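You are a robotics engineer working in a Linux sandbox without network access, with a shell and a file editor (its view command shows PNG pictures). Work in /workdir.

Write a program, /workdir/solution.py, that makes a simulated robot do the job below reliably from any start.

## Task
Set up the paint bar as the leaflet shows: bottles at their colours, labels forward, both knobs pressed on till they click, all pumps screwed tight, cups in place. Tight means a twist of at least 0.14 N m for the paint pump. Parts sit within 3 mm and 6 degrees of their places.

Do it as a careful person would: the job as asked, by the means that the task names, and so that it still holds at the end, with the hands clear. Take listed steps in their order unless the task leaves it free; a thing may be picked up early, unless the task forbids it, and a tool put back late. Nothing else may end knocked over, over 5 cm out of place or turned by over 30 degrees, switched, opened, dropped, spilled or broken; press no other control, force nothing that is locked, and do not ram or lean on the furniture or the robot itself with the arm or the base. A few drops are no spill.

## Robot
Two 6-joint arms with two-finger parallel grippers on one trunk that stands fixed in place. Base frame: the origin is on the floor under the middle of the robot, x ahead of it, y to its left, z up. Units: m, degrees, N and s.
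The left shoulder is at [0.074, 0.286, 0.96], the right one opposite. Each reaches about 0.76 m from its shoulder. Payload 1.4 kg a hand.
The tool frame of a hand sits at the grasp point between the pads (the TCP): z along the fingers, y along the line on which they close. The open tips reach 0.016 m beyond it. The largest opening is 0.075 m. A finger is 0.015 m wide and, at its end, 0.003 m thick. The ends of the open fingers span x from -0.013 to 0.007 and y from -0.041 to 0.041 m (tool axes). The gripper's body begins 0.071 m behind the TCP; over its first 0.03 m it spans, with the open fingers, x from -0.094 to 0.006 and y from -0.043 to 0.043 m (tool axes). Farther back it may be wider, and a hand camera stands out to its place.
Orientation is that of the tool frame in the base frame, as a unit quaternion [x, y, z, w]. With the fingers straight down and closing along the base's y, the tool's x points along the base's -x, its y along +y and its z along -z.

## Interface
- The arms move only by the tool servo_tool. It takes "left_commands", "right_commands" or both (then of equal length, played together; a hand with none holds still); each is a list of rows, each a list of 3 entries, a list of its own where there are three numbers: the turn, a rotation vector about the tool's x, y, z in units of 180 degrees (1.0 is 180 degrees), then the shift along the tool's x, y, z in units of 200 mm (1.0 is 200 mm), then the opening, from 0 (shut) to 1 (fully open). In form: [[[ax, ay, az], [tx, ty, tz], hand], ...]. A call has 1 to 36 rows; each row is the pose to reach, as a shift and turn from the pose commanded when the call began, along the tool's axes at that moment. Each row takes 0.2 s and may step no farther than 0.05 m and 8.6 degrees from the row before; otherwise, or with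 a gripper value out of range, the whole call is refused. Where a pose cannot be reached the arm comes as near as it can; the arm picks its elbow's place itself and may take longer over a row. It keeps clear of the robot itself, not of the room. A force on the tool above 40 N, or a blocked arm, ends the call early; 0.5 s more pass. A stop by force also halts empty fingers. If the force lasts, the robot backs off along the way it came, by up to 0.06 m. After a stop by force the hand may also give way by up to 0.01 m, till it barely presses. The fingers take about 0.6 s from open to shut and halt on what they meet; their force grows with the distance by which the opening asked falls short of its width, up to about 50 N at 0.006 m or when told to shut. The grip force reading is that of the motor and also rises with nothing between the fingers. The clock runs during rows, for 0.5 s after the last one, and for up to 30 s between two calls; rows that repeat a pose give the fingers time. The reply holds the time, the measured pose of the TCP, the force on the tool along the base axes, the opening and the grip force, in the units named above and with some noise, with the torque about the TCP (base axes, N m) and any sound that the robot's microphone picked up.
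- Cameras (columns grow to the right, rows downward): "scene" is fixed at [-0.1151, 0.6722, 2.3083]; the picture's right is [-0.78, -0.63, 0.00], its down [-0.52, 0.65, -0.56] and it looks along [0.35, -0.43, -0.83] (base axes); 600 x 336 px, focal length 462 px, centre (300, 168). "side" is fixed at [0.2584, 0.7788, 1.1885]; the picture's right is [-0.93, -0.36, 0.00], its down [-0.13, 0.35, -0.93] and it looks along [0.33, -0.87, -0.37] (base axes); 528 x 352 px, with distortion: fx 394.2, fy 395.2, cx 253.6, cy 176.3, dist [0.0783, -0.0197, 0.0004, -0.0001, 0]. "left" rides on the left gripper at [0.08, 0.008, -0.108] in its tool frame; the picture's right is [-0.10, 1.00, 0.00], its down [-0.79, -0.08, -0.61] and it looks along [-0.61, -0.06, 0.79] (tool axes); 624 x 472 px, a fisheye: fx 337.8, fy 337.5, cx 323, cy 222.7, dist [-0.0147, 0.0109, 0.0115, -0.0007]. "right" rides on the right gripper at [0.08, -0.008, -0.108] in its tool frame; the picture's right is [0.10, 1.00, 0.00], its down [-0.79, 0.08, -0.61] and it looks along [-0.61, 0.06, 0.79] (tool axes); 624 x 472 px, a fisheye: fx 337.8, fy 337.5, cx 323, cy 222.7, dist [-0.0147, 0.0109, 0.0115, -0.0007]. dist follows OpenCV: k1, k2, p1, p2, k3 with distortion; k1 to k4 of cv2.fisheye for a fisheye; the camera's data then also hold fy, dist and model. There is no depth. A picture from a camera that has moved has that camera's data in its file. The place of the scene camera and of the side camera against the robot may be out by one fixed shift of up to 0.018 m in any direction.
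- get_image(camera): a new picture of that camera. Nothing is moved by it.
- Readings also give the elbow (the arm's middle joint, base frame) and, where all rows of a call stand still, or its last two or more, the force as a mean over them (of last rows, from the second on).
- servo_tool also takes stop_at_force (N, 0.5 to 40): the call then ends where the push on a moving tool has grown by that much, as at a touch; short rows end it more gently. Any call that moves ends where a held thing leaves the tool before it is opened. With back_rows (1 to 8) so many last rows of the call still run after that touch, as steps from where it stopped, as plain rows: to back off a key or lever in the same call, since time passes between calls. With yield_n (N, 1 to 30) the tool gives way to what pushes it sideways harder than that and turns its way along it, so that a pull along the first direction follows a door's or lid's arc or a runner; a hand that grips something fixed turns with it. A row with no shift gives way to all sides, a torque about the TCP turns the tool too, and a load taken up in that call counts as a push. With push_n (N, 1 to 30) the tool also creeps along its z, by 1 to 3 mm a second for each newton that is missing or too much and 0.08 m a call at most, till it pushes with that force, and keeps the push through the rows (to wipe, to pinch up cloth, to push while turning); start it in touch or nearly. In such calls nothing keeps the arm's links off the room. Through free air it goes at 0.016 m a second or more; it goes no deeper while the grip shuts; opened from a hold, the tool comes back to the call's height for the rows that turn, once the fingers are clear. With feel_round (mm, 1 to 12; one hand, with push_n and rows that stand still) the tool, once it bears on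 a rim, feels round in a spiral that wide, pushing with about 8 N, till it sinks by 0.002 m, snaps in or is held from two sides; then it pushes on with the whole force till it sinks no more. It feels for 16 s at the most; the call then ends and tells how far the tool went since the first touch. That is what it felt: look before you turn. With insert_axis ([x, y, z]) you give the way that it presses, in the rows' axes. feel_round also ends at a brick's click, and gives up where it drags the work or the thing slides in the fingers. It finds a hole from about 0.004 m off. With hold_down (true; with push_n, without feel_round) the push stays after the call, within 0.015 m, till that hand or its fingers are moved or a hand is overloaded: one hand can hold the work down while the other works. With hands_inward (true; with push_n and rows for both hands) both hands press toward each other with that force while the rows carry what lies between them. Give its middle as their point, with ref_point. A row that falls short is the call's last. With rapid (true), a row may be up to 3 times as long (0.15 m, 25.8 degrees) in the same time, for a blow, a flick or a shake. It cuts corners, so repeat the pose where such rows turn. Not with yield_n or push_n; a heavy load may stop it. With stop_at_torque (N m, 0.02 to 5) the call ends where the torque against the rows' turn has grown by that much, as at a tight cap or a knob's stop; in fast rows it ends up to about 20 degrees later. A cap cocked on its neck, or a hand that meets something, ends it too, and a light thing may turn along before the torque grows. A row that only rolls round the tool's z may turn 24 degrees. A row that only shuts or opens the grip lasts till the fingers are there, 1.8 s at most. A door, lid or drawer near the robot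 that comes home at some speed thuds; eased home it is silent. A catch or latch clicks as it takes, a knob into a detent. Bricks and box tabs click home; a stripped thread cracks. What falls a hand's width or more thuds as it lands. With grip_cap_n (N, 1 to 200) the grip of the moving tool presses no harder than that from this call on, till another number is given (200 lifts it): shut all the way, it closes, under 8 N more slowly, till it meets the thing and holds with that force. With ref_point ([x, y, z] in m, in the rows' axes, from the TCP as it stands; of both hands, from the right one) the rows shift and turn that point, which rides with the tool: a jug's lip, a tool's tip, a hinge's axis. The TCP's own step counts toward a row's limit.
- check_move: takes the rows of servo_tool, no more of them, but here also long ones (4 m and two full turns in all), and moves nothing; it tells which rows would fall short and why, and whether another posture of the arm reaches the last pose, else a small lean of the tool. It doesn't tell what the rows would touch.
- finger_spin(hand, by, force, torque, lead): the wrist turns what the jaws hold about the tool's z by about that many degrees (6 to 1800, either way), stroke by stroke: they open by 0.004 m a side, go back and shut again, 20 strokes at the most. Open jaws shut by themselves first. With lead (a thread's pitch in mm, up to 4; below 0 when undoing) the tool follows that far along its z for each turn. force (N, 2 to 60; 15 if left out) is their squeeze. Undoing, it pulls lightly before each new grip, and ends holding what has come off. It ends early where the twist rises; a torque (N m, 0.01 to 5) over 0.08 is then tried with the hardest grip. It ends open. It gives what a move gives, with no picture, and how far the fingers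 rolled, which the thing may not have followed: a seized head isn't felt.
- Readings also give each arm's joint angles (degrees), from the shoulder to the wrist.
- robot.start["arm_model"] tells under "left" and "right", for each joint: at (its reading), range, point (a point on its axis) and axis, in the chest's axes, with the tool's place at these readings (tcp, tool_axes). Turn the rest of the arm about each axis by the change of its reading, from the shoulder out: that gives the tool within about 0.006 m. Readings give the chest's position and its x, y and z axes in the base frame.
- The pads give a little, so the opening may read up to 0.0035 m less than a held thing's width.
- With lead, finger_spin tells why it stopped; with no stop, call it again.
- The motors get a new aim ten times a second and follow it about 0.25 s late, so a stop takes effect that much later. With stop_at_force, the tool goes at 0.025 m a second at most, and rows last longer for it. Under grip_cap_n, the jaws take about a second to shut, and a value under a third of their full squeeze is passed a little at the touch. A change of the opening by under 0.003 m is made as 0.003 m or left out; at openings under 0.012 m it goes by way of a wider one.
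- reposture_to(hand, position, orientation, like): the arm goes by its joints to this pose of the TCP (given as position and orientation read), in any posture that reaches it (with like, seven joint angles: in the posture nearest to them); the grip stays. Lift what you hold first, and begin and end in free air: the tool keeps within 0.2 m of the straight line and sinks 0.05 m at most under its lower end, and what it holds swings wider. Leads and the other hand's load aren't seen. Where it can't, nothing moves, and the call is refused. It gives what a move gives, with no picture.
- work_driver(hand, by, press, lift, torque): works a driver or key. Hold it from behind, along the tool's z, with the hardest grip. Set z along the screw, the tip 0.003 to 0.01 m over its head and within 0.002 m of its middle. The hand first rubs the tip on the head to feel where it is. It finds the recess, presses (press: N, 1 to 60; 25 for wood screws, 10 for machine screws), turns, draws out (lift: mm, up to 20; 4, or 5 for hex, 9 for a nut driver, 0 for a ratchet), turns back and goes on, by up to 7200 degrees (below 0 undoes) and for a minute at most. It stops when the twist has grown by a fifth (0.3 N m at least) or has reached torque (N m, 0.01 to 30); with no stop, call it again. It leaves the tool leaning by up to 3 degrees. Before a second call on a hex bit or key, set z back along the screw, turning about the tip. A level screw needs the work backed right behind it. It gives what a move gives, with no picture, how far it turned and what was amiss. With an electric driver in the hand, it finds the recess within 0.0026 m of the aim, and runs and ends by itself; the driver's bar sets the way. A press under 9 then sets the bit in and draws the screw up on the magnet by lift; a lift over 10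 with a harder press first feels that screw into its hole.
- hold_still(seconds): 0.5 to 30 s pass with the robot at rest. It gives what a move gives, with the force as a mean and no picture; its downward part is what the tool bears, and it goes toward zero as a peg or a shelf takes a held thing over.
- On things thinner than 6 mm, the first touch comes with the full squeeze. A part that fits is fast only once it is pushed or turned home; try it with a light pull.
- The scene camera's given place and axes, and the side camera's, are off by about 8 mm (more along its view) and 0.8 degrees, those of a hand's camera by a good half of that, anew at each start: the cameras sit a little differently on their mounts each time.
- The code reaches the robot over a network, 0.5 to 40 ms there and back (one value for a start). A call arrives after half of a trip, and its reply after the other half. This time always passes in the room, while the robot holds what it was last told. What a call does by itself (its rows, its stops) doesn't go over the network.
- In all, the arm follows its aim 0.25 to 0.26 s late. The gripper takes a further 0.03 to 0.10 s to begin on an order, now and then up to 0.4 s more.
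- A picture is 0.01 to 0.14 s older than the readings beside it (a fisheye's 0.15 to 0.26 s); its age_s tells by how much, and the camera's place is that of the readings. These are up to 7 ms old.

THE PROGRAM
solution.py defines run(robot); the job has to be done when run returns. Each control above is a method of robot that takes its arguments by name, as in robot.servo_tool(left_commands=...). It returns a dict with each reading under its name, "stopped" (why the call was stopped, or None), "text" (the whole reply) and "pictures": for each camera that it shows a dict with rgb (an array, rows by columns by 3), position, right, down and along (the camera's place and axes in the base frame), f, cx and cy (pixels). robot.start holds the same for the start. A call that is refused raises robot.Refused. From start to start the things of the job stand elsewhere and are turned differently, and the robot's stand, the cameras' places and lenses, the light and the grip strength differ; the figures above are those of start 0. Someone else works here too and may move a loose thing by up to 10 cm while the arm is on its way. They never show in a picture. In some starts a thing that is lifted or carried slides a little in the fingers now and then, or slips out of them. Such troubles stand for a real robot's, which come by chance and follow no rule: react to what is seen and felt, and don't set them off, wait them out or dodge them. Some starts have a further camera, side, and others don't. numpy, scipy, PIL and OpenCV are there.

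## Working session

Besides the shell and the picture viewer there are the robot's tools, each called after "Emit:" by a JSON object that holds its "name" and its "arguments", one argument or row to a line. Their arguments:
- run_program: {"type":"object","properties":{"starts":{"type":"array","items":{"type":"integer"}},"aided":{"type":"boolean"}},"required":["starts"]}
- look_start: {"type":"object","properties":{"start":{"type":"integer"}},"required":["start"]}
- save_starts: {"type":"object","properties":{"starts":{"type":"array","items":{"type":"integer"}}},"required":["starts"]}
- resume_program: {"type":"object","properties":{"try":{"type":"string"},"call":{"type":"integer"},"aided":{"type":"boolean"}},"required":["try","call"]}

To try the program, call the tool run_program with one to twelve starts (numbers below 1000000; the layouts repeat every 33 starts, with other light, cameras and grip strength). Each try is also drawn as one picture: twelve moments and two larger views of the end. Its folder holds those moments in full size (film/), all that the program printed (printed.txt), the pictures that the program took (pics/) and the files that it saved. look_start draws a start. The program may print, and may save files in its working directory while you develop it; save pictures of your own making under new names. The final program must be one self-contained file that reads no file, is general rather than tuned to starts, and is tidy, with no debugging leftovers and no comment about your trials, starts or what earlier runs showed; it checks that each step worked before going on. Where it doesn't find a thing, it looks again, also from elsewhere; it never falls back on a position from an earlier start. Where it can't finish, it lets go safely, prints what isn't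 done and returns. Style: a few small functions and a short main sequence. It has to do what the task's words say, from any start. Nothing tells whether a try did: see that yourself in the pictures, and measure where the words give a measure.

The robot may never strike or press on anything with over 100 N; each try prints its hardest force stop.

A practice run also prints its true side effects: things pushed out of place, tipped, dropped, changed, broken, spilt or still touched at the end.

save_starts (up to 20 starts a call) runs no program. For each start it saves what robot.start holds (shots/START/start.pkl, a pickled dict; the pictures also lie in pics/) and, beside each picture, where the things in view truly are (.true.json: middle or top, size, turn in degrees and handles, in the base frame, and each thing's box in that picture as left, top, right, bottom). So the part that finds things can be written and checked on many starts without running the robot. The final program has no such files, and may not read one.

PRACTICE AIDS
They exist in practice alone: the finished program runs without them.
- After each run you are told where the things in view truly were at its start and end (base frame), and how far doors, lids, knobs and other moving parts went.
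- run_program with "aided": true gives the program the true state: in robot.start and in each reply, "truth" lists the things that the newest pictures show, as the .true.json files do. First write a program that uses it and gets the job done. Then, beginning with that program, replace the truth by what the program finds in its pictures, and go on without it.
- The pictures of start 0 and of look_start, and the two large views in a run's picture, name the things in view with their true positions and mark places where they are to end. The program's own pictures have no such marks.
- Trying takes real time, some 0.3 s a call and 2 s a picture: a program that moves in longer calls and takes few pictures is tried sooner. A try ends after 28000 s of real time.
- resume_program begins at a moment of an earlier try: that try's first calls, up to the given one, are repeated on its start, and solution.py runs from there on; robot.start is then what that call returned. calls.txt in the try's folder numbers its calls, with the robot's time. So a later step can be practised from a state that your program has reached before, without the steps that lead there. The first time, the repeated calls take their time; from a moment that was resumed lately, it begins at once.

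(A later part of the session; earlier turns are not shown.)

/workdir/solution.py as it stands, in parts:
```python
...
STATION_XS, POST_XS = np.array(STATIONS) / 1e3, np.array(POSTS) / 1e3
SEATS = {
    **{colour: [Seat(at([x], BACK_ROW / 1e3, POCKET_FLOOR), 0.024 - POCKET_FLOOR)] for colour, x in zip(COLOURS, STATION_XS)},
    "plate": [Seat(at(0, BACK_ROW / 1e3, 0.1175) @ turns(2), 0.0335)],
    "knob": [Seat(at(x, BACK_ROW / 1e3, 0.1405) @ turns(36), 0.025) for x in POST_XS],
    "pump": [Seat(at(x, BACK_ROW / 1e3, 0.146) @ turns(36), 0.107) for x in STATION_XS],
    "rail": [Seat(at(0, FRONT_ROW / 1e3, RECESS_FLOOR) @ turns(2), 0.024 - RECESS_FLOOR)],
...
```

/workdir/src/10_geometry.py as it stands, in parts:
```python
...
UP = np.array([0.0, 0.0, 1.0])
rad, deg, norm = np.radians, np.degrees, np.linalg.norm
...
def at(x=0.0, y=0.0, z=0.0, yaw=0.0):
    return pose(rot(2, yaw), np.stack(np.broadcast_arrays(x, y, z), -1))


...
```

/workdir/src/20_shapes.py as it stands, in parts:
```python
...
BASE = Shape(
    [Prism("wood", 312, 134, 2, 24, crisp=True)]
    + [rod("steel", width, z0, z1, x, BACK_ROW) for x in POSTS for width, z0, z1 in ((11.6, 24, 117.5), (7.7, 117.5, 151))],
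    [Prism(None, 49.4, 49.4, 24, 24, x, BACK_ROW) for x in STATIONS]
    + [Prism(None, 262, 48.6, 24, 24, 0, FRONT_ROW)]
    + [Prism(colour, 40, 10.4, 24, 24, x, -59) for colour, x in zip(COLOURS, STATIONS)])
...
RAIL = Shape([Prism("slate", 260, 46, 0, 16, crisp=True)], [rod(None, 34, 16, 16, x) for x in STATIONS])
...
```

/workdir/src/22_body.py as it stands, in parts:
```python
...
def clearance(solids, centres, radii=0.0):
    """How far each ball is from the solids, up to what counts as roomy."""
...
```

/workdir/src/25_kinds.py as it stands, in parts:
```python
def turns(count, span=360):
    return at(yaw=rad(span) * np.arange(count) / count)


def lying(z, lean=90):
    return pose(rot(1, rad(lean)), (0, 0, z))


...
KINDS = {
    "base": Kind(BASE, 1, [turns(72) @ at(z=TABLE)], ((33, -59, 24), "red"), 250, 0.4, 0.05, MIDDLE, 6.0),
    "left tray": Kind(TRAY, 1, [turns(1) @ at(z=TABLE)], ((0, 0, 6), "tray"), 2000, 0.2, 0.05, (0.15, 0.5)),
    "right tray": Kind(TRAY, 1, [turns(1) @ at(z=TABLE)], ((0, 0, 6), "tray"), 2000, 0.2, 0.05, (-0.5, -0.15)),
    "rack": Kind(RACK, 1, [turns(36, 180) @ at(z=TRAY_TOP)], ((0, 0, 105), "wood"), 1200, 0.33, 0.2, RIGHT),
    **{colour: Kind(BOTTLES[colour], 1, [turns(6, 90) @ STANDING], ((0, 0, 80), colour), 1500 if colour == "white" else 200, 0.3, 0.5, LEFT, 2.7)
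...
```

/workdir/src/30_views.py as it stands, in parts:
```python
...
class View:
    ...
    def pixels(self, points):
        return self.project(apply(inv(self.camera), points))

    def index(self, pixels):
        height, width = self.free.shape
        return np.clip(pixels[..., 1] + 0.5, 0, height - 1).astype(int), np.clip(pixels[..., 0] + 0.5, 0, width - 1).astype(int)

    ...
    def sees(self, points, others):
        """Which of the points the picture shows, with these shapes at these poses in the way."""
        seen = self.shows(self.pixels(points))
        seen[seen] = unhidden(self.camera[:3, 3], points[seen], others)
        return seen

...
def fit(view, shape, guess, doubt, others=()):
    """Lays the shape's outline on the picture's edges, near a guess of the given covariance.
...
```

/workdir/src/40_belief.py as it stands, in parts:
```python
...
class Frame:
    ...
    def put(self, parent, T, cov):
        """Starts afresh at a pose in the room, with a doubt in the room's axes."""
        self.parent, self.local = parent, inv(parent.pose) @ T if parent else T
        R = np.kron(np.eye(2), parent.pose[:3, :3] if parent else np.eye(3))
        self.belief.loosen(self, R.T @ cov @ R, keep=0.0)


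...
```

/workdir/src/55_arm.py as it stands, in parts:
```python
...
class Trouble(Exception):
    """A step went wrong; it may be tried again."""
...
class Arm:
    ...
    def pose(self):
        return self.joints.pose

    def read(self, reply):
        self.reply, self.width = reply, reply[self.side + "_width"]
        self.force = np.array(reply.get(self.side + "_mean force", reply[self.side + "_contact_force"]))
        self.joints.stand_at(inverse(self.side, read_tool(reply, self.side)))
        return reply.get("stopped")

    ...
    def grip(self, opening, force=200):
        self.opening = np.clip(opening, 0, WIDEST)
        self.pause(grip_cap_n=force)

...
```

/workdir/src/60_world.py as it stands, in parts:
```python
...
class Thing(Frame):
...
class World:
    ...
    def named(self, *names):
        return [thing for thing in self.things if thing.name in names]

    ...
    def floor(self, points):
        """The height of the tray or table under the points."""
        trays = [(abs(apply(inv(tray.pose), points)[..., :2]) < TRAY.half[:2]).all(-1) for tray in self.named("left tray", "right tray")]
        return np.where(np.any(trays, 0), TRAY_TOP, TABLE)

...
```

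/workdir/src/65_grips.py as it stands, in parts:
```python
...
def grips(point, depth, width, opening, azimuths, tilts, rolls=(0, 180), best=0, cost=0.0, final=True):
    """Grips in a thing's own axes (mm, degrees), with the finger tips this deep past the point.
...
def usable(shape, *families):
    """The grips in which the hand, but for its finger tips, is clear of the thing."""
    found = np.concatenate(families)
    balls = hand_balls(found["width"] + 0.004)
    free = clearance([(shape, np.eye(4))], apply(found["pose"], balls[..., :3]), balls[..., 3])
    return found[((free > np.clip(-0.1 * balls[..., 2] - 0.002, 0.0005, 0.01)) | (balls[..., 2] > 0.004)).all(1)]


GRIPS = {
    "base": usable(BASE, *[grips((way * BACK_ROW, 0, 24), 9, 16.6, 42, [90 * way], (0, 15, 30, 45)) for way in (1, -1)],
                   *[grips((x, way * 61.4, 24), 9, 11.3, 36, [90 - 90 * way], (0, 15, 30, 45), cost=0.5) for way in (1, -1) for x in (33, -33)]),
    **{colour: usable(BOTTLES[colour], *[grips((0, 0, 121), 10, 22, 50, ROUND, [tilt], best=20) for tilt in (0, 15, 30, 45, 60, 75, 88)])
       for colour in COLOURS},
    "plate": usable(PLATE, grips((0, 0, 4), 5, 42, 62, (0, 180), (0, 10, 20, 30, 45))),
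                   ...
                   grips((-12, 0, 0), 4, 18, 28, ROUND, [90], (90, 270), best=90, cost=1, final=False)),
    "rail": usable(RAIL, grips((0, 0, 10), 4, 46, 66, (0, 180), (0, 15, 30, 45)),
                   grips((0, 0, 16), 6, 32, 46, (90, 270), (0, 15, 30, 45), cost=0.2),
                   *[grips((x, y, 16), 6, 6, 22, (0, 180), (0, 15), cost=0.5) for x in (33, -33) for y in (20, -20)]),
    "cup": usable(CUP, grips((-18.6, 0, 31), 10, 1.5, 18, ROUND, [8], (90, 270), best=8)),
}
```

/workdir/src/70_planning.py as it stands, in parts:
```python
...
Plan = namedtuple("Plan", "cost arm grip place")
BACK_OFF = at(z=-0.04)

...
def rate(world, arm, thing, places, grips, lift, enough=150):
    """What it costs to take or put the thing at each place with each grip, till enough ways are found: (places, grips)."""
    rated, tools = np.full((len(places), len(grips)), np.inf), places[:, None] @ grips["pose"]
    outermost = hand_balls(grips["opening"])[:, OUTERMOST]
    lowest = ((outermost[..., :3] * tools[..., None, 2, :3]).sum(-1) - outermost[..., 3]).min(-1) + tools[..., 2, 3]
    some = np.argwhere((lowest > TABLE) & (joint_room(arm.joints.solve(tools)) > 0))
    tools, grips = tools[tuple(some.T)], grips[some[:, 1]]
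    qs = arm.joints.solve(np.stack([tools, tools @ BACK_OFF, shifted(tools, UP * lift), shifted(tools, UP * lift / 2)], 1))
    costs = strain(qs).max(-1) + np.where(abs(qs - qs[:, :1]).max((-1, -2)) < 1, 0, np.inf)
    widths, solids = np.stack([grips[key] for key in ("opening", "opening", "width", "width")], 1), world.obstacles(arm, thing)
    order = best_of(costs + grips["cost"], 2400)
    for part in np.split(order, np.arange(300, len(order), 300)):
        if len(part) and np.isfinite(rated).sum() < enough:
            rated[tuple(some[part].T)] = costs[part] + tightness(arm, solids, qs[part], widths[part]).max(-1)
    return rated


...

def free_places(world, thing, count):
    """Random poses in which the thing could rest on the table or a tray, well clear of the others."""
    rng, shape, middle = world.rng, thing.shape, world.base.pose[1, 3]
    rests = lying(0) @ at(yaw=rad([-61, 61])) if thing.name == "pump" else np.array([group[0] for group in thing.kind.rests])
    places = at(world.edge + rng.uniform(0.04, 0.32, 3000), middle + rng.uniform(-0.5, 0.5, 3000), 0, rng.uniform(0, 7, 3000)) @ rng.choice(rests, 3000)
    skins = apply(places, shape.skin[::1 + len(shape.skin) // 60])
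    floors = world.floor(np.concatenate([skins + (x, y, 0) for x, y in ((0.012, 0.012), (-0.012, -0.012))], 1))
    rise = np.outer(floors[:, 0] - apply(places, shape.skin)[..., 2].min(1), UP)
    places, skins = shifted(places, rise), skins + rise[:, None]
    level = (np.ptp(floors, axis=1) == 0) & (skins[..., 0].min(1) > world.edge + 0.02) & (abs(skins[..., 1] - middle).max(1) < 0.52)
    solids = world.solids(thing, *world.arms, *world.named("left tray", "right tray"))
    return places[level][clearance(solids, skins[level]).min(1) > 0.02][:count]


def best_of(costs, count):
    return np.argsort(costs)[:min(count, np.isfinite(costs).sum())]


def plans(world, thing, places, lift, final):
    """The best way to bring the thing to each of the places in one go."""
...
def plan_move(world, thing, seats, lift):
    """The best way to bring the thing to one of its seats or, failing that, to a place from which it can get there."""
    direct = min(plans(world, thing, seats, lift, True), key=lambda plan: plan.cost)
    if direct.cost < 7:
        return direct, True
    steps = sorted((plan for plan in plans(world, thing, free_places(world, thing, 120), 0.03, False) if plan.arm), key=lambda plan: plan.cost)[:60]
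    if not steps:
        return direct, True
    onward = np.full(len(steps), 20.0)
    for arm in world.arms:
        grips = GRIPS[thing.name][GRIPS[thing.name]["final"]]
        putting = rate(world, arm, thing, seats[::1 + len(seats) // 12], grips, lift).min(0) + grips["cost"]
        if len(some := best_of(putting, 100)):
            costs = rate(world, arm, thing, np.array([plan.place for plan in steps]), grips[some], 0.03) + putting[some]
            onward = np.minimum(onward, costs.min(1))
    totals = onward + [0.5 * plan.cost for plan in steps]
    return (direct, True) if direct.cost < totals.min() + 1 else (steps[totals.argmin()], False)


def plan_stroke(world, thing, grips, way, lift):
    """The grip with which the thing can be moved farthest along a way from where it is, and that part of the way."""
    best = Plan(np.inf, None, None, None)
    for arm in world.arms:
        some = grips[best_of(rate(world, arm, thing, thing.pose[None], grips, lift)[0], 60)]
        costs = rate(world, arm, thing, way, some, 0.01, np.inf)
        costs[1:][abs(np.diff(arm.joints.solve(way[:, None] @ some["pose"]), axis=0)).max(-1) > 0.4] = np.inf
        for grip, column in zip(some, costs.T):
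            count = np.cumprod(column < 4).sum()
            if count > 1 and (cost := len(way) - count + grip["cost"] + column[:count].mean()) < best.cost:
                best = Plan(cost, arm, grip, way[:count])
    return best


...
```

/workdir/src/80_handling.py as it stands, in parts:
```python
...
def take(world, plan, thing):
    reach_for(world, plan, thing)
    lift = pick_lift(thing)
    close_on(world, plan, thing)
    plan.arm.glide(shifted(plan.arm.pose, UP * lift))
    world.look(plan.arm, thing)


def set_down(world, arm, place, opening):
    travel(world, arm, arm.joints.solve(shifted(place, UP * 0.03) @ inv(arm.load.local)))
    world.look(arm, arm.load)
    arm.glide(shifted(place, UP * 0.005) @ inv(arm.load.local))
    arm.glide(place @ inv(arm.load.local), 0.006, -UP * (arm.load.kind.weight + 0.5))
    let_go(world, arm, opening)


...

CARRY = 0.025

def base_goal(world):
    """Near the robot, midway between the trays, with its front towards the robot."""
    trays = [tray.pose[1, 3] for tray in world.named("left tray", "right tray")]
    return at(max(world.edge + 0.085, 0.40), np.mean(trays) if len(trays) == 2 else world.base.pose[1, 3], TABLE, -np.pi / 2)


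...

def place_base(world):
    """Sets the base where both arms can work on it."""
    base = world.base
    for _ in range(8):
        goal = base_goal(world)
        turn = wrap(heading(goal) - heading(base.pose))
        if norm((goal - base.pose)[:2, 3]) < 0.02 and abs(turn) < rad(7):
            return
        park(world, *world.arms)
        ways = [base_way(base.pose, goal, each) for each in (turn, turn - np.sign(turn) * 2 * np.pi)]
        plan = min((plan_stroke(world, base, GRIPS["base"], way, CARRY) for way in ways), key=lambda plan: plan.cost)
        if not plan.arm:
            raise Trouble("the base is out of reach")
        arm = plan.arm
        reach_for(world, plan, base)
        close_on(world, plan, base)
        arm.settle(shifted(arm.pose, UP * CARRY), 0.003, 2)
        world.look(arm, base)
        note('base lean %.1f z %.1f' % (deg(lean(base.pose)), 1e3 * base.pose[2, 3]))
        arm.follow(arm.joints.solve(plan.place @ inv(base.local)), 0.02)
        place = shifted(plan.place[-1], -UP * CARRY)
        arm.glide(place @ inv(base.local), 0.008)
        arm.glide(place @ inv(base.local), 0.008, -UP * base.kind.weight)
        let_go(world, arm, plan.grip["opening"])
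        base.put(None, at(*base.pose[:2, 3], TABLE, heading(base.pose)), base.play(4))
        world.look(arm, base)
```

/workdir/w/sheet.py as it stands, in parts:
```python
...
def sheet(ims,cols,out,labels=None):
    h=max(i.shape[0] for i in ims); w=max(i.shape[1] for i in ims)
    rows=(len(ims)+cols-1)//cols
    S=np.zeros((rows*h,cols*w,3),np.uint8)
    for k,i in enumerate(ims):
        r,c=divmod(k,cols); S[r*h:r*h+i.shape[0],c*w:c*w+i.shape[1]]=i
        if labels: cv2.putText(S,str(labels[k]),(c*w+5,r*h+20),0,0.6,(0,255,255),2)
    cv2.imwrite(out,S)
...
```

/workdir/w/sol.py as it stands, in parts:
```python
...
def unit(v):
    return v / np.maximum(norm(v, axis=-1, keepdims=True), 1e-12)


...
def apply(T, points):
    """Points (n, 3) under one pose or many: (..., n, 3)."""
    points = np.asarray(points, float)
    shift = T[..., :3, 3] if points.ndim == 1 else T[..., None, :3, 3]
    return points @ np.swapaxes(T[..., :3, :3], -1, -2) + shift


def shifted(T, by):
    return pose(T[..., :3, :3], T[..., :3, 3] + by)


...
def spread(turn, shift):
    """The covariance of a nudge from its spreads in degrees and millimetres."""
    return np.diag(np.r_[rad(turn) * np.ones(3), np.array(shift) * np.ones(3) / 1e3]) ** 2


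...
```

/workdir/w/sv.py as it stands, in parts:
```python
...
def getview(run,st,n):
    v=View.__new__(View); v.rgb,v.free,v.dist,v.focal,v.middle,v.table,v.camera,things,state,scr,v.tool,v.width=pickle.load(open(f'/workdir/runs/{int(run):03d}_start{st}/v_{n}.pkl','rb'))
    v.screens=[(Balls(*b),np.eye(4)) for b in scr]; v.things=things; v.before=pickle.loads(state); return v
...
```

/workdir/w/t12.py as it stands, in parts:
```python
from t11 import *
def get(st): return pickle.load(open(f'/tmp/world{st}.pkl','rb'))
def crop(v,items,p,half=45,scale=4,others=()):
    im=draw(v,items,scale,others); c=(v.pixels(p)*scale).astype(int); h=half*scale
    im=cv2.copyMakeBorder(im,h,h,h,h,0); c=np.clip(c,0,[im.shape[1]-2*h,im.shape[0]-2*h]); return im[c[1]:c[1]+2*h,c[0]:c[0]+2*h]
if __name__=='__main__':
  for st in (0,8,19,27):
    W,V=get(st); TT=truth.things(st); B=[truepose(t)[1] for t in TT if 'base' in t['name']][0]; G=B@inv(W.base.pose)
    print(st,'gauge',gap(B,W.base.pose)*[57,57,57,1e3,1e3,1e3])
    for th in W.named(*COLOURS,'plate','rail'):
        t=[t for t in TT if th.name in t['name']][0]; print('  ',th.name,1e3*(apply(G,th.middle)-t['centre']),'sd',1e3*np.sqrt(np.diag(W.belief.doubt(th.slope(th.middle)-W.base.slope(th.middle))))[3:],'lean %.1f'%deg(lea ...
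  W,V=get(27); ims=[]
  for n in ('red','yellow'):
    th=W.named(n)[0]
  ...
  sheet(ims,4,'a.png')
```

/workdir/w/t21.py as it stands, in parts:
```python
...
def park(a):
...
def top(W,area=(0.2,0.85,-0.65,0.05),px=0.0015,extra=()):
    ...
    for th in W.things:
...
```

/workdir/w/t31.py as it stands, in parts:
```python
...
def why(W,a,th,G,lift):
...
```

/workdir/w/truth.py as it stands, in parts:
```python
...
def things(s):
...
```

```bash
cd /workdir; sed -i 's/1), world.obstacles(arm, thing)$/1), world.obstacles(thing, *world.arms)/' src/70_planning.py; grep -n "world.obstacles" src/70_planning.py; cd w; (python dry.py 0 1 3 8 > /tmp/o1 2>&1 & python dry.py 13 19 22 27 > /tmp/o2 2>&1; wait); cat /tmp/o1 /tmp/o2 | sed 's/THERE IS NO WAY TO/NO/g'
```

```text
31:    widths, solids = np.stack([grips[key] for key in ("opening", "opening", "width", "width")], 1), world.obstacles(thing, *world.arms)
122:        self.arm, self.rng, self.solids = arm, world.rng, world.obstacles(arm, arm.load)
193:    some = some[clearance([*world.obstacles(arm), *keep_out], *arm.balls(qs[some])).min(1) > 0.025][:40]
0 ba:r1.1/t29/w16 wh:l2.4/t60/w22>59 ye:l1.4/t30/w22>29 re:l3.0/t75/w22>75 bl:l1.8/t44/w22>45 pl:r2.1/t10/w42>10 kn:r3.1/t27/w18>59 kn:r3.3/t10/w29 kn:r2.2/t45/w18>45 pu:r2.7/t13/w12 pu:r2.6/t30/w33>59 pu:r1.8/t30/w33>29 pu:r2.6/t31/w12 pu:r2.7/t20/w33>70 pu:r3.3/t47/w18 pu:r2.3/t1/w12 pu:r2.7/t40/w33>50 ra:l2.2/t29/w32 ra:l3.1/t44/w46 ra:r2.0/t30/w46 ra:r1.5/t0/w46 NO SEAT THE RAIL cu:r2.5/t7/w1>8 cu:l1.6/t8/w1>8 cu:l1.4/t9/w1>8 cu:l1.3/t10/w1>8 | sim 838 s, 447 calls, cpu 16
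1 ba:r0.9/t14/w16 wh:l1.5/t30/w22>29 ye:l1.4/t30/w22>29 re:l1.5/t29/w22>29 bl:l1.6/t30/w22>29 pl:r2.0/t9/w42>10 kn:l1.7/t47/w18>45 kn:r3.1/t1/w18 kn:r2.4/t30/w18>59 pu:r4.0/t6/w18 pu:l2.9/t50/w33>40 pu:r2.5/t19/w33>70 pu:r2.4/t19/w33>70 pu:r3.2/t18/w6 pu:r2.5/t21/w6 pu:r2.8/t40/w33>50 ra:l4.2/t12/w6>15 cu:l1.7/t7/w1>8 cu:l1.5/t8/w1>8 cu:l1.4/t7/w1>8 cu:l1.3/t8/w1>8 | sim 766 s, 404 calls, cpu 21
3 ba:r1.0/t0/w16 wh:l1.9/t44/w22 wh:l1.6/t29/w22>29 ye:l1.5/t30/w22>29 re:l2.5/t75/w22 re:r1.5/t29/w22>29 bl:l2.1/t59/w22>59 pl:r1.9/t20/w42>20 kn:r3.7/t3/w29 kn:r3.1/t9/w29 kn:r3.4/t0/w18>90 kn:r3.2/t12/w18 kn:r5.2/t0/w18 kn:r3.2/t29/w18>59 pu:r2.4/t19/w33>70 NO TAKE THE PUMP NO TAKE THE PUMP pu:r3.7/t53/w6 pu:r3.8/t10/w6 pu:r2.7/t30/w33>59 NO TAKE THE RAIL cu:l1.3/t9/w1 cu:l1.3/t7/w1 cu:l1.3/t7/w1 cu:l1.3/t7/w1 NO SEAT THE CUP cu:l2.5/t9/w1>8 cu:l1.4/t10/w1>8 cu:l1.3/t9/w1>8 | sim 774 s, 428 calls, cpu 19
8 ba:r0.8/t0/w16 wh:l1.9/t45/w22>45 ye:l1.4/t30/w22>29 re:l2.2/t60/w22>59 bl:l1.9/t44/w22>45 pl:r1.6/t10/w42>10 kn:r2.9/t30/w18>59 kn:r3.2/t40/w18>45 pu:r3.2/t15/w21 pu:r2.4/t20/w33>70 pu:r1.8/t30/w33>29 pu:r5.4/t47/w6 pu:l4.3/t45/w6 pu:l2.3/t20/w33>70 NO TAKE THE PUMP ra:l3.2/t45/w32 ra:r2.8/t44/w46 ra:r2.0/t29/w46 ra:r1.4/t0/w46 NO SEAT THE RAIL cu:l1.4/t7/w1 cu:r1.7/t8/w1>8 cu:l1.7/t8/w1>8 cu:l1.4/t9/w1>8 cu:l1.3/t9/w1>8 | sim 783 s, 406 calls, cpu 16
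13 ba:l0.7/t0/w16 wh:l1.8/t45/w22>45 ye:l1.8/t30/w22>29 re:l3.4/t59/w22>59 bl:l2.0/t30/w22>29 pl:l2.3/t30/w42>29 kn:r3.0/t10/w29 kn:r5.0/t10/w18>90 kn:l4.3/t49/w29 kn:l2.2/t29/w18>59 pu:r3.1/t15/w21 pu:r3.0/t21/w33>70 pu:r2.3/t60/w33>59 pu:r2.9/t43/w12 pu:r2.5/t10/w33>80 pu:r5.4/t56/w6 pu:r2.8/t41/w33>50 ra:l4.4/t14/w6>15 cu:l1.3/t8/w1>8 cu:l1.3/t9/w1>8 cu:l1.4/t9/w1>8 | sim 785 s, 409 calls, cpu 30
19 ba:r0.8/t0/w16 wh:l1.9/t45/w22>45 ye:l1.4/t30/w22>29 re:l1.9/t44/w22>45 bl:l1.9/t45/w22>45 pl:r1.8/t20/w42>20 kn:r2.4/t30/w18>29 kn:r3.3/t9/w29 kn:r2.4/t29/w18>59 pu:r2.4/t14/w12 pu:r2.5/t20/w33>70 pu:r6.5/t43/w6 pu:r2.5/t30/w12 pu:r2.4/t31/w12 pu:l2.8/t22/w33>70 pu:r3.4/t24/w21 pu:r2.4/t20/w33>70 NO TAKE THE PUMP ra:l2.0/t0/w6 ra:l1.5/t14/w46 ra:l1.6/t14/w46 ra:l1.9/t14/w32 NO SEAT THE RAIL cu:l1.3/t8/w1 cu:r2.2/t7/w1>8 cu:l2.0/t8/w1>8 cu:l1.4/t9/w1>8 cu:l1.3/t9/w1>8 | sim 862 s, 469 calls, cpu 19
22 ba:r1.1/t29/w16 wh:l3.1/t60/w22>59 ye:l1.6/t30/w22>29 re:l1.9/t44/w22>45 bl:l1.9/t45/w22>45 pl:r1.6/t9/w42>10 kn:r1.9/t31/w18>29 kn:r2.2/t42/w18>45 pu:r2.8/t30/w33>59 pu:r2.9/t35/w12 pu:r2.6/t41/w33>50 pu:r6.4/t57/w6 pu:r3.1/t31/w6 pu:r4.0/t40/w33>50 pu:r3.1/t34/w12 pu:r2.6/t40/w33>50 ra:l1.8/t29/w46 ra:l3.5/t44/w46 ra:r2.9/t14/w6 ra:r2.5/t14/w6 NO SEAT THE RAIL cu:l1.6/t9/w1 cu:r2.0/t8/w1>8 cu:l1.7/t8/w1>8 cu:l1.4/t9/w1>8 cu:l1.3/t9/w1>8 | sim 843 s, 453 calls, cpu 20
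27 ba:l1.1/t29/w16 wh:l1.6/t30/w22>29 ye:l1.4/t30/w22>29 re:l2.1/t60/w22 re:l1.5/t29/w22>29 bl:l1.8/t29/w22>29 pl:r2.1/t20/w42>20 kn:r5.4/t2/w18>90 kn:r4.7/t22/w18>75 pu:r2.7/t22/w12 pu:l2.6/t40/w33>50 pu:r2.5/t22/w18 pu:l2.9/t40/w33>50 pu:r3.2/t1/w6 pu:r2.4/t10/w33>80 pu:r3.2/t40/w33>50 ra:l1.9/t0/w6 ra:l4.1/t14/w6>15 cu:l1.5/t8/w1>8 cu:l1.4/t9/w1>8 cu:l1.3/t10/w1>8 cu:l1.3/t9/w1>8 | sim 801 s, 425 calls, cpu 20
```

```bash
cd /workdir/w; cat > t32.py <<'E'
from t21 import *
from t31 import why
for st in range(33):
    T=truth.things(st); r=[t for t in T if 'rail' in t['name']][0]; p=[t for t in T if 'plate' in t['name']][0]
    print('%d: r(%.2f,%.3f,z%d,y%d,t%d) pl(%.2f,%.3f,z%d,y%d,t%d)'%(st,r['centre'][0],r['centre'][1]-p['centre'][1],1e3*r['centre'][2]-740,r['yaw'],r['tilt'],*p['centre'][:2],1e3*p['centre'][2]-740,p['yaw'],p['tilt']),end=' | ' if st%3<2 else '\n')
ims=[]
for st in (0,1,3,8,13,19,22,27):
    W,V=get(st); y=np.mean([t.pose[1,3] for t in W.named('left tray','right tray')]); g=Thing(W.belief,'base',base_goal(W),spread(1,1)); g.name='rack'; W.things.append(g)
    ims.append(top(W,(0.2,0.85,y-0.5,y+0.5),0.002))
sheet(ims,3,'a.png',(0,1,3,8,13,19,22,27))
G=GRIPS['rail']; print([(int(1e3*g['width']),int(round(deg(np.arccos(-g['pose'][2,2]))))) for g in G])
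E
python t32.py
```

```text
0: r(0.51,0.446,z14,y0,t0) pl(0.51,-0.309,z18,y2,t0) | 1: r(0.30,0.367,z13,y97,t2) pl(0.41,-0.248,z18,y0,t0) | 2: r(0.41,0.431,z14,y0,t0) pl(0.42,-0.294,z18,y-1,t0)
3: r(0.51,0.366,z12,y-14,t4) pl(0.56,-0.298,z18,y0,t0) | 4: r(0.51,0.435,z14,y0,t0) pl(0.51,-0.198,z18,y0,t0) | 5: r(0.55,0.434,z14,y3,t0) pl(0.56,-0.298,z18,y0,t0)
6: r(0.49,0.430,z14,y0,t0) pl(0.52,-0.293,z18,y-1,t0) | 7: r(0.45,0.425,z14,y-2,t0) pl(0.45,0.003,z18,y-2,t0) | 8: r(0.51,0.404,z14,y179,t0) pl(0.50,-0.305,z18,y1,t0)
9: r(0.40,0.354,z12,y79,t2) pl(0.51,-0.198,z18,y0,t0) | 10: r(0.51,0.435,z14,y0,t0) pl(0.51,-0.248,z18,y0,t0) | 11: r(0.46,0.438,z14,y0,t0) pl(0.47,-0.201,z18,y-4,t0)
12: r(0.49,0.432,z14,y1,t0) pl(0.51,-0.248,z18,y0,t0) | 13: r(0.51,0.435,z14,y0,t0) pl(0.51,-0.048,z18,y0,t0) | 14: r(0.44,0.436,z14,y-1,t0) pl(0.47,-0.253,z18,y-1,t0)
15: r(0.46,0.433,z14,y0,t0) pl(0.44,-0.296,z18,y2,t0) | 16: r(0.47,0.408,z14,y1,t0) pl(0.47,-0.306,z18,y-7,t0) | 17: r(0.51,0.435,z14,y0,t0) pl(0.51,-0.248,z18,y0,t0)
18: r(0.46,0.434,z14,y0,t0) pl(0.46,-0.247,z18,y3,t0) | 19: r(0.48,0.437,z14,y21,t0) pl(0.50,-0.320,z18,y-2,t0) | 20: r(0.51,0.435,z14,y0,t0) pl(0.51,-0.248,z18,y0,t0)
21: r(0.51,0.443,z14,y0,t0) pl(0.51,-0.206,z18,y2,t0) | 22: r(0.51,0.449,z14,y0,t0) pl(0.52,-0.312,z18,y-2,t0) | 23: r(0.51,0.435,z14,y0,t0) pl(0.51,-0.298,z18,y0,t0)
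24: r(0.51,0.453,z14,y1,t0) pl(0.50,-0.268,z18,y-1,t0) | 25: r(0.51,0.435,z14,y0,t0) pl(0.51,-0.198,z18,y0,t0) | 26: r(0.51,0.435,z14,y0,t0) pl(0.51,-0.298,z18,y0,t0)
27: r(0.45,0.431,z14,y-177,t0) pl(0.51,-0.148,z18,y0,t0) | 28: r(0.47,0.403,z14,y164,t0) pl(0.51,-0.248,z18,y0,t0) | 29: r(0.47,0.432,z14,y-2,t0) pl(0.51,-0.298,z18,y0,t0)
30: r(0.51,0.435,z14,y0,t0) pl(0.51,-0.148,z18,y0,t0) | 31: r(0.49,0.446,z14,y0,t0) pl(0.50,-0.258,z18,y-3,t0) | 32: r(0.46,0.435,z14,y0,t0) pl(0.46,-0.298,z18,y0,t0)
[(46, 0), (46, 0), (46, 15), (46, 15), (46, 30), (46, 30), (46, 45), (46, 0), (46, 0), (46, 15), (46, 15), (46, 30), (46, 30), (46, 45), (32, 0), (32, 0), (32, 15), (32, 15), (32, 30), (32, 45), (32, 0), (32, 0), (32, 15), (32, 15), (32, 30), (32, 45), (6, 0), (6, 0), (6, 15), (6, 15), (6, 0), (6, 0), (6, 15), (6, 15), (6, 0), (6, 0), (6, 15), (6, 15), (6, 0), (6, 0), (6, 15), (6, 15), (6, 0), (6, 0), (6, 15), (6, 15), (6, 0), (6, 0), (6, 15), (6, 15), (6, 0), (6, 0), (6, 15), (6, 15), (6, 0), (6, 0), (6, 15), (6, 15)]
```

View /workdir/w/a.png

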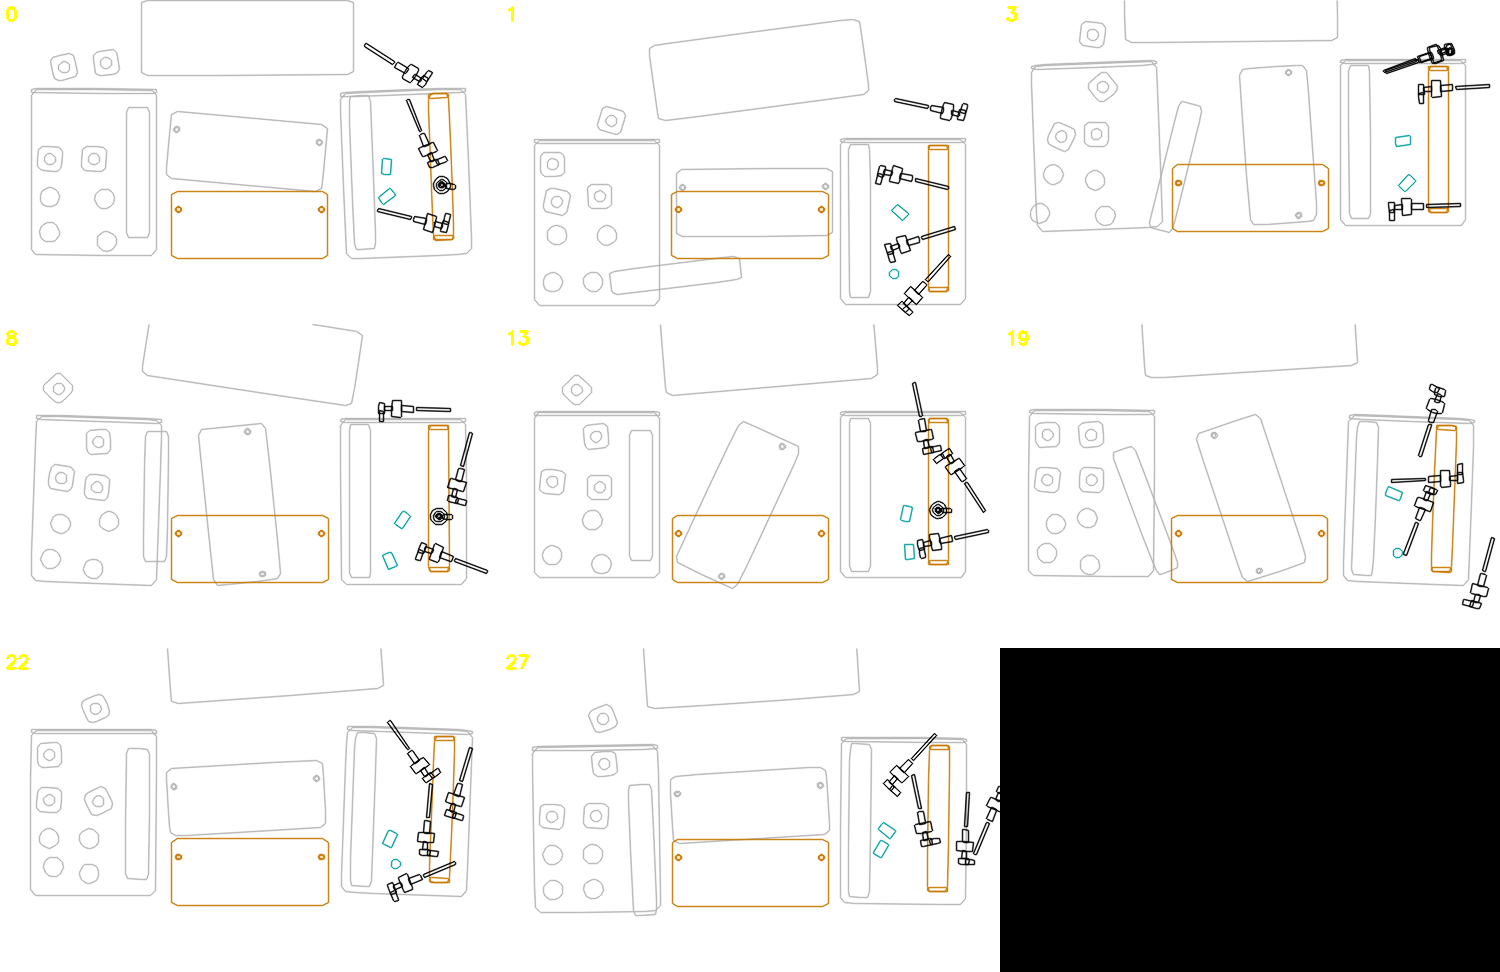

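```bash
cd /workdir; python - <<'E'
def sub(f,a,b):
    s=open(f).read(); assert s.count(a)==1,(f,a,s.count(a)); open(f,'w').write(s.replace(a,b))
def between(f,a,b,new):
    s=open(f).read(); i=s.index(a); j=s.index(b,i) if b else len(s); open(f,'w').write(s[:i]+new+s[j:])
between('src/65_grips.py','    "rail": usable','    "cup": usable','''    "rail": usable(RAIL, grips((0, 0, 10), 4, 46, 66, (0, 180), (0, 15, 30, 45), final=False),
                   *[grips((4, 0, 16), 7, 32, 44, (90, 270), (0, 20, 40, 45, 50, 55), best=45)],
                   *[grips((x, y, 16), 6, 6, 20, (0, 180), (0, 15, 30), cost=0.5) for x in (33, -33) for y in (20, -20)]),
''')
f='src/70_planning.py'
between(f,'def free_places','def best_of','''def free_places(world, thing, keep_out=(), count=120, tries=9000):
    """Random poses in which the thing could rest on the table or a tray, well clear of the others."""
    rng, shape, middle = world.rng, thing.shape, world.base.pose[1, 3]
    rests = lying(0) @ at(yaw=rad([-61, 61])) if thing.name == "pump" else np.array([group[0] for group in thing.kind.rests])
    yaws = np.where(rng.random(tries) < 0.4, rng.choice((0, np.pi), tries), rng.uniform(-np.pi, np.pi, tries))
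    places = at(world.edge + rng.uniform(0.04, 0.32, tries), middle + rng.uniform(-0.5, 0.5, tries), 0, yaws) @ rng.choice(rests, tries)
    skins = apply(places, shape.skin[::1 + len(shape.skin) // 40])
    floors = world.floor(np.concatenate([skins + (x, y, 0) for x, y in ((0.012, 0.012), (-0.012, -0.012))], 1))
    level = (np.ptp(floors, axis=1) == 0) & (skins[..., 0].min(1) > world.edge + 0.02) & (abs(skins[..., 1] - middle).max(1) < 0.52)
    places = shifted(places[level], np.outer(floors[level, 0] - apply(places[level], shape.skin)[..., 2].min(1), UP))
    solids = world.solids(thing, *world.arms, *world.named("left tray", "right tray"))
    return places[clearance([*solids, *keep_out], apply(places, shape.skin[::1 + len(shape.skin) // 60])).min(1) > 0.018][:count]


''')
sub(f,'free_places(world, thing, 120)','free_places(world, thing)')
f='src/80_handling.py'
sub(f,'CARRY = 0.025','CARRY = 0.028')
sub(f,'''def place_base(world):
    """Sets the base where both arms can work on it."""
    base = world.base
''','''def clear_site(world):
    """Lays aside the parts that are where the base is to stand."""
    site = [(BASE, base_goal(world))]
    for thing in world.named(*PARTS):
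        if not thing.parent and clearance(site, apply(thing.pose, thing.shape.skin)).min() < 0.012:
            plan = min(plans(world, thing, free_places(world, thing, site), 0.03, False), key=lambda plan: plan.cost, default=NO_PLAN)
            if not plan.arm:
                raise Trouble(f"there is no room for the {thing.name}")
            take(world, plan, thing)
            set_down(world, plan.arm, plan.place, plan.grip["opening"])


def place_base(world):
    """Sets the base where both arms can work on it."""
    base = world.base
''')
sub(f,'''        park(world, *world.arms)
        ways''','''        clear_site(world)
        ways''')
sub('src/70_planning.py','BACK_OFF = at','NO_PLAN = Plan(np.inf, None, None, None)\nBACK_OFF = at')
sub('src/70_planning.py','best = Plan(np.inf, None, None, None)','best = NO_PLAN')
E
cd w; cat > t33.py <<'E'
from t21 import *
from t31 import why
W,V=get(0); [park(a) for a in W.arms]; W.base.put(None,base_goal(W),spread(1,1)); used=[]
for seat in SEATS:
    th=[t for t in W.named(seat.name) if t not in used][0]; used.append(th); th.put(None,W.base.pose@seat.poses[0 if seat.name!='pump' else 27],spread(1,1))
    if seat.name=='rail':
        G=GRIPS['rail']
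        for a in W.arms:
            c=rate(W,a,th,th.pose[None],G,0.02)[0]; print(a.side,[(int(1e3*g['width']),int(round(deg(np.arccos(-g['pose'][2,2])))),round(float(k),1)) for g,k in zip(G,c) if np.isfinite(k)])
        why(W,W.arms[0],th,G[G['width']==0.032],0.02); print([(int(round(deg(np.arccos(-g['pose'][2,2]))))) for g in G[G['width']==0.032]])
E
python t33.py
```

```text
left []
right [(6, 15, 2.7)]
rail [ 0.37 -0.09  0.76] reach 3 [('base red yellow plate pump', 1), ('base plate pump', 1), ('base', 1)]
[0, 0, 20, 40, 45, 0, 0, 20, 40, 45]
```

```bash
cd /workdir/w; cat > t34.py <<'E'
from sv import *
import glob
best=[]; bb=[]
for f in glob.glob('/workdir/runs/013_start*/v_*.pkl'):
    run,st=f.split('/')[3].split('_start'); n=f.split('v_')[-1][:-4]; v=getview(run,st,n)
    for nm,L,pts in (('rail',best,[(x,0,0.016) for x in STATION_XS]),('base',bb,[(x,-0.0275,0.024) for x in (-0.12,0.12)])):
        B=[T for k,T in v.things if k==nm][0]
        for q in pts:
            p=apply(B,q); s=unit(p-v.camera[:3,3])
            if v.sees(p+0.02*np.array([[1,0,0],[-1,0,0],[0,1,0],[0,-1,0]]),v.screens+[(KINDS[k].shape,T) for k,T in v.things if k!=nm]).all() and -0.85<s[2]<-0.5: L.append((norm(p-v.camera[:3,3]),f,v,B,q))
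ims=[]
for nm,L in (('rail',best),('base',bb)):
  L.sort(key=lambda b:b[0]); seen=set()
  for d,f,v,B,q in L:
    if (k:=(f[:25],round(d,2))) in seen or len(seen)>=3: continue
    seen.add(k); B=fit(v,KINDS[nm].shape,B,spread(1,2),v.screens).pose; c=v.pixels(apply(B,q)).astype(int); S=5; h=50
    im=cv2.resize(cv2.copyMakeBorder(np.clip(v.rgb[...,::-1]*1.6,0,255).astype(np.uint8),h,h,h,h,0)[c[1]:c[1]+2*h,c[0]:c[0]+2*h],None,fx=S,fy=S,interpolation=cv2.INTER_CUBIC)
    for dz,col in ((0,(0,255,0)),(4,(255,0,0)),(8,(0,0,255)),(12,(0,255,255))):
        P=apply(turns(24),(0.017,0,0))+q if nm=='rail' else np.array([(x,y,0.024) for x in np.linspace(-.131,.131,30) for y in (-0.0032,-0.0518)]+[(x,y,0.024) for x in (-.131,.131) for y in np.linspace(-0.0032,-0.0518,9)])
        for p in (v.pixels(apply(B,P-UP*dz/1e3))-c+h+0.5)*S: cv2.circle(im,tuple(p.astype(int).tolist()),1,col,-1)
    ims.append(im); print(d,f)
sheet(ims,3,'a.png')
E
python t34.py
```

```text
0.21382008628565222 /workdir/runs/013_start0/v_168.pkl
0.23933912354085765 /workdir/runs/013_start22/v_168.pkl
0.24784910376256658 /workdir/runs/013_start0/v_174.pkl
0.1621266440771523 /workdir/runs/013_start0/v_59.pkl
0.1658906121720197 /workdir/runs/013_start22/v_55.pkl
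0.17505248494827144 /workdir/runs/013_start0/v_69.pkl
```

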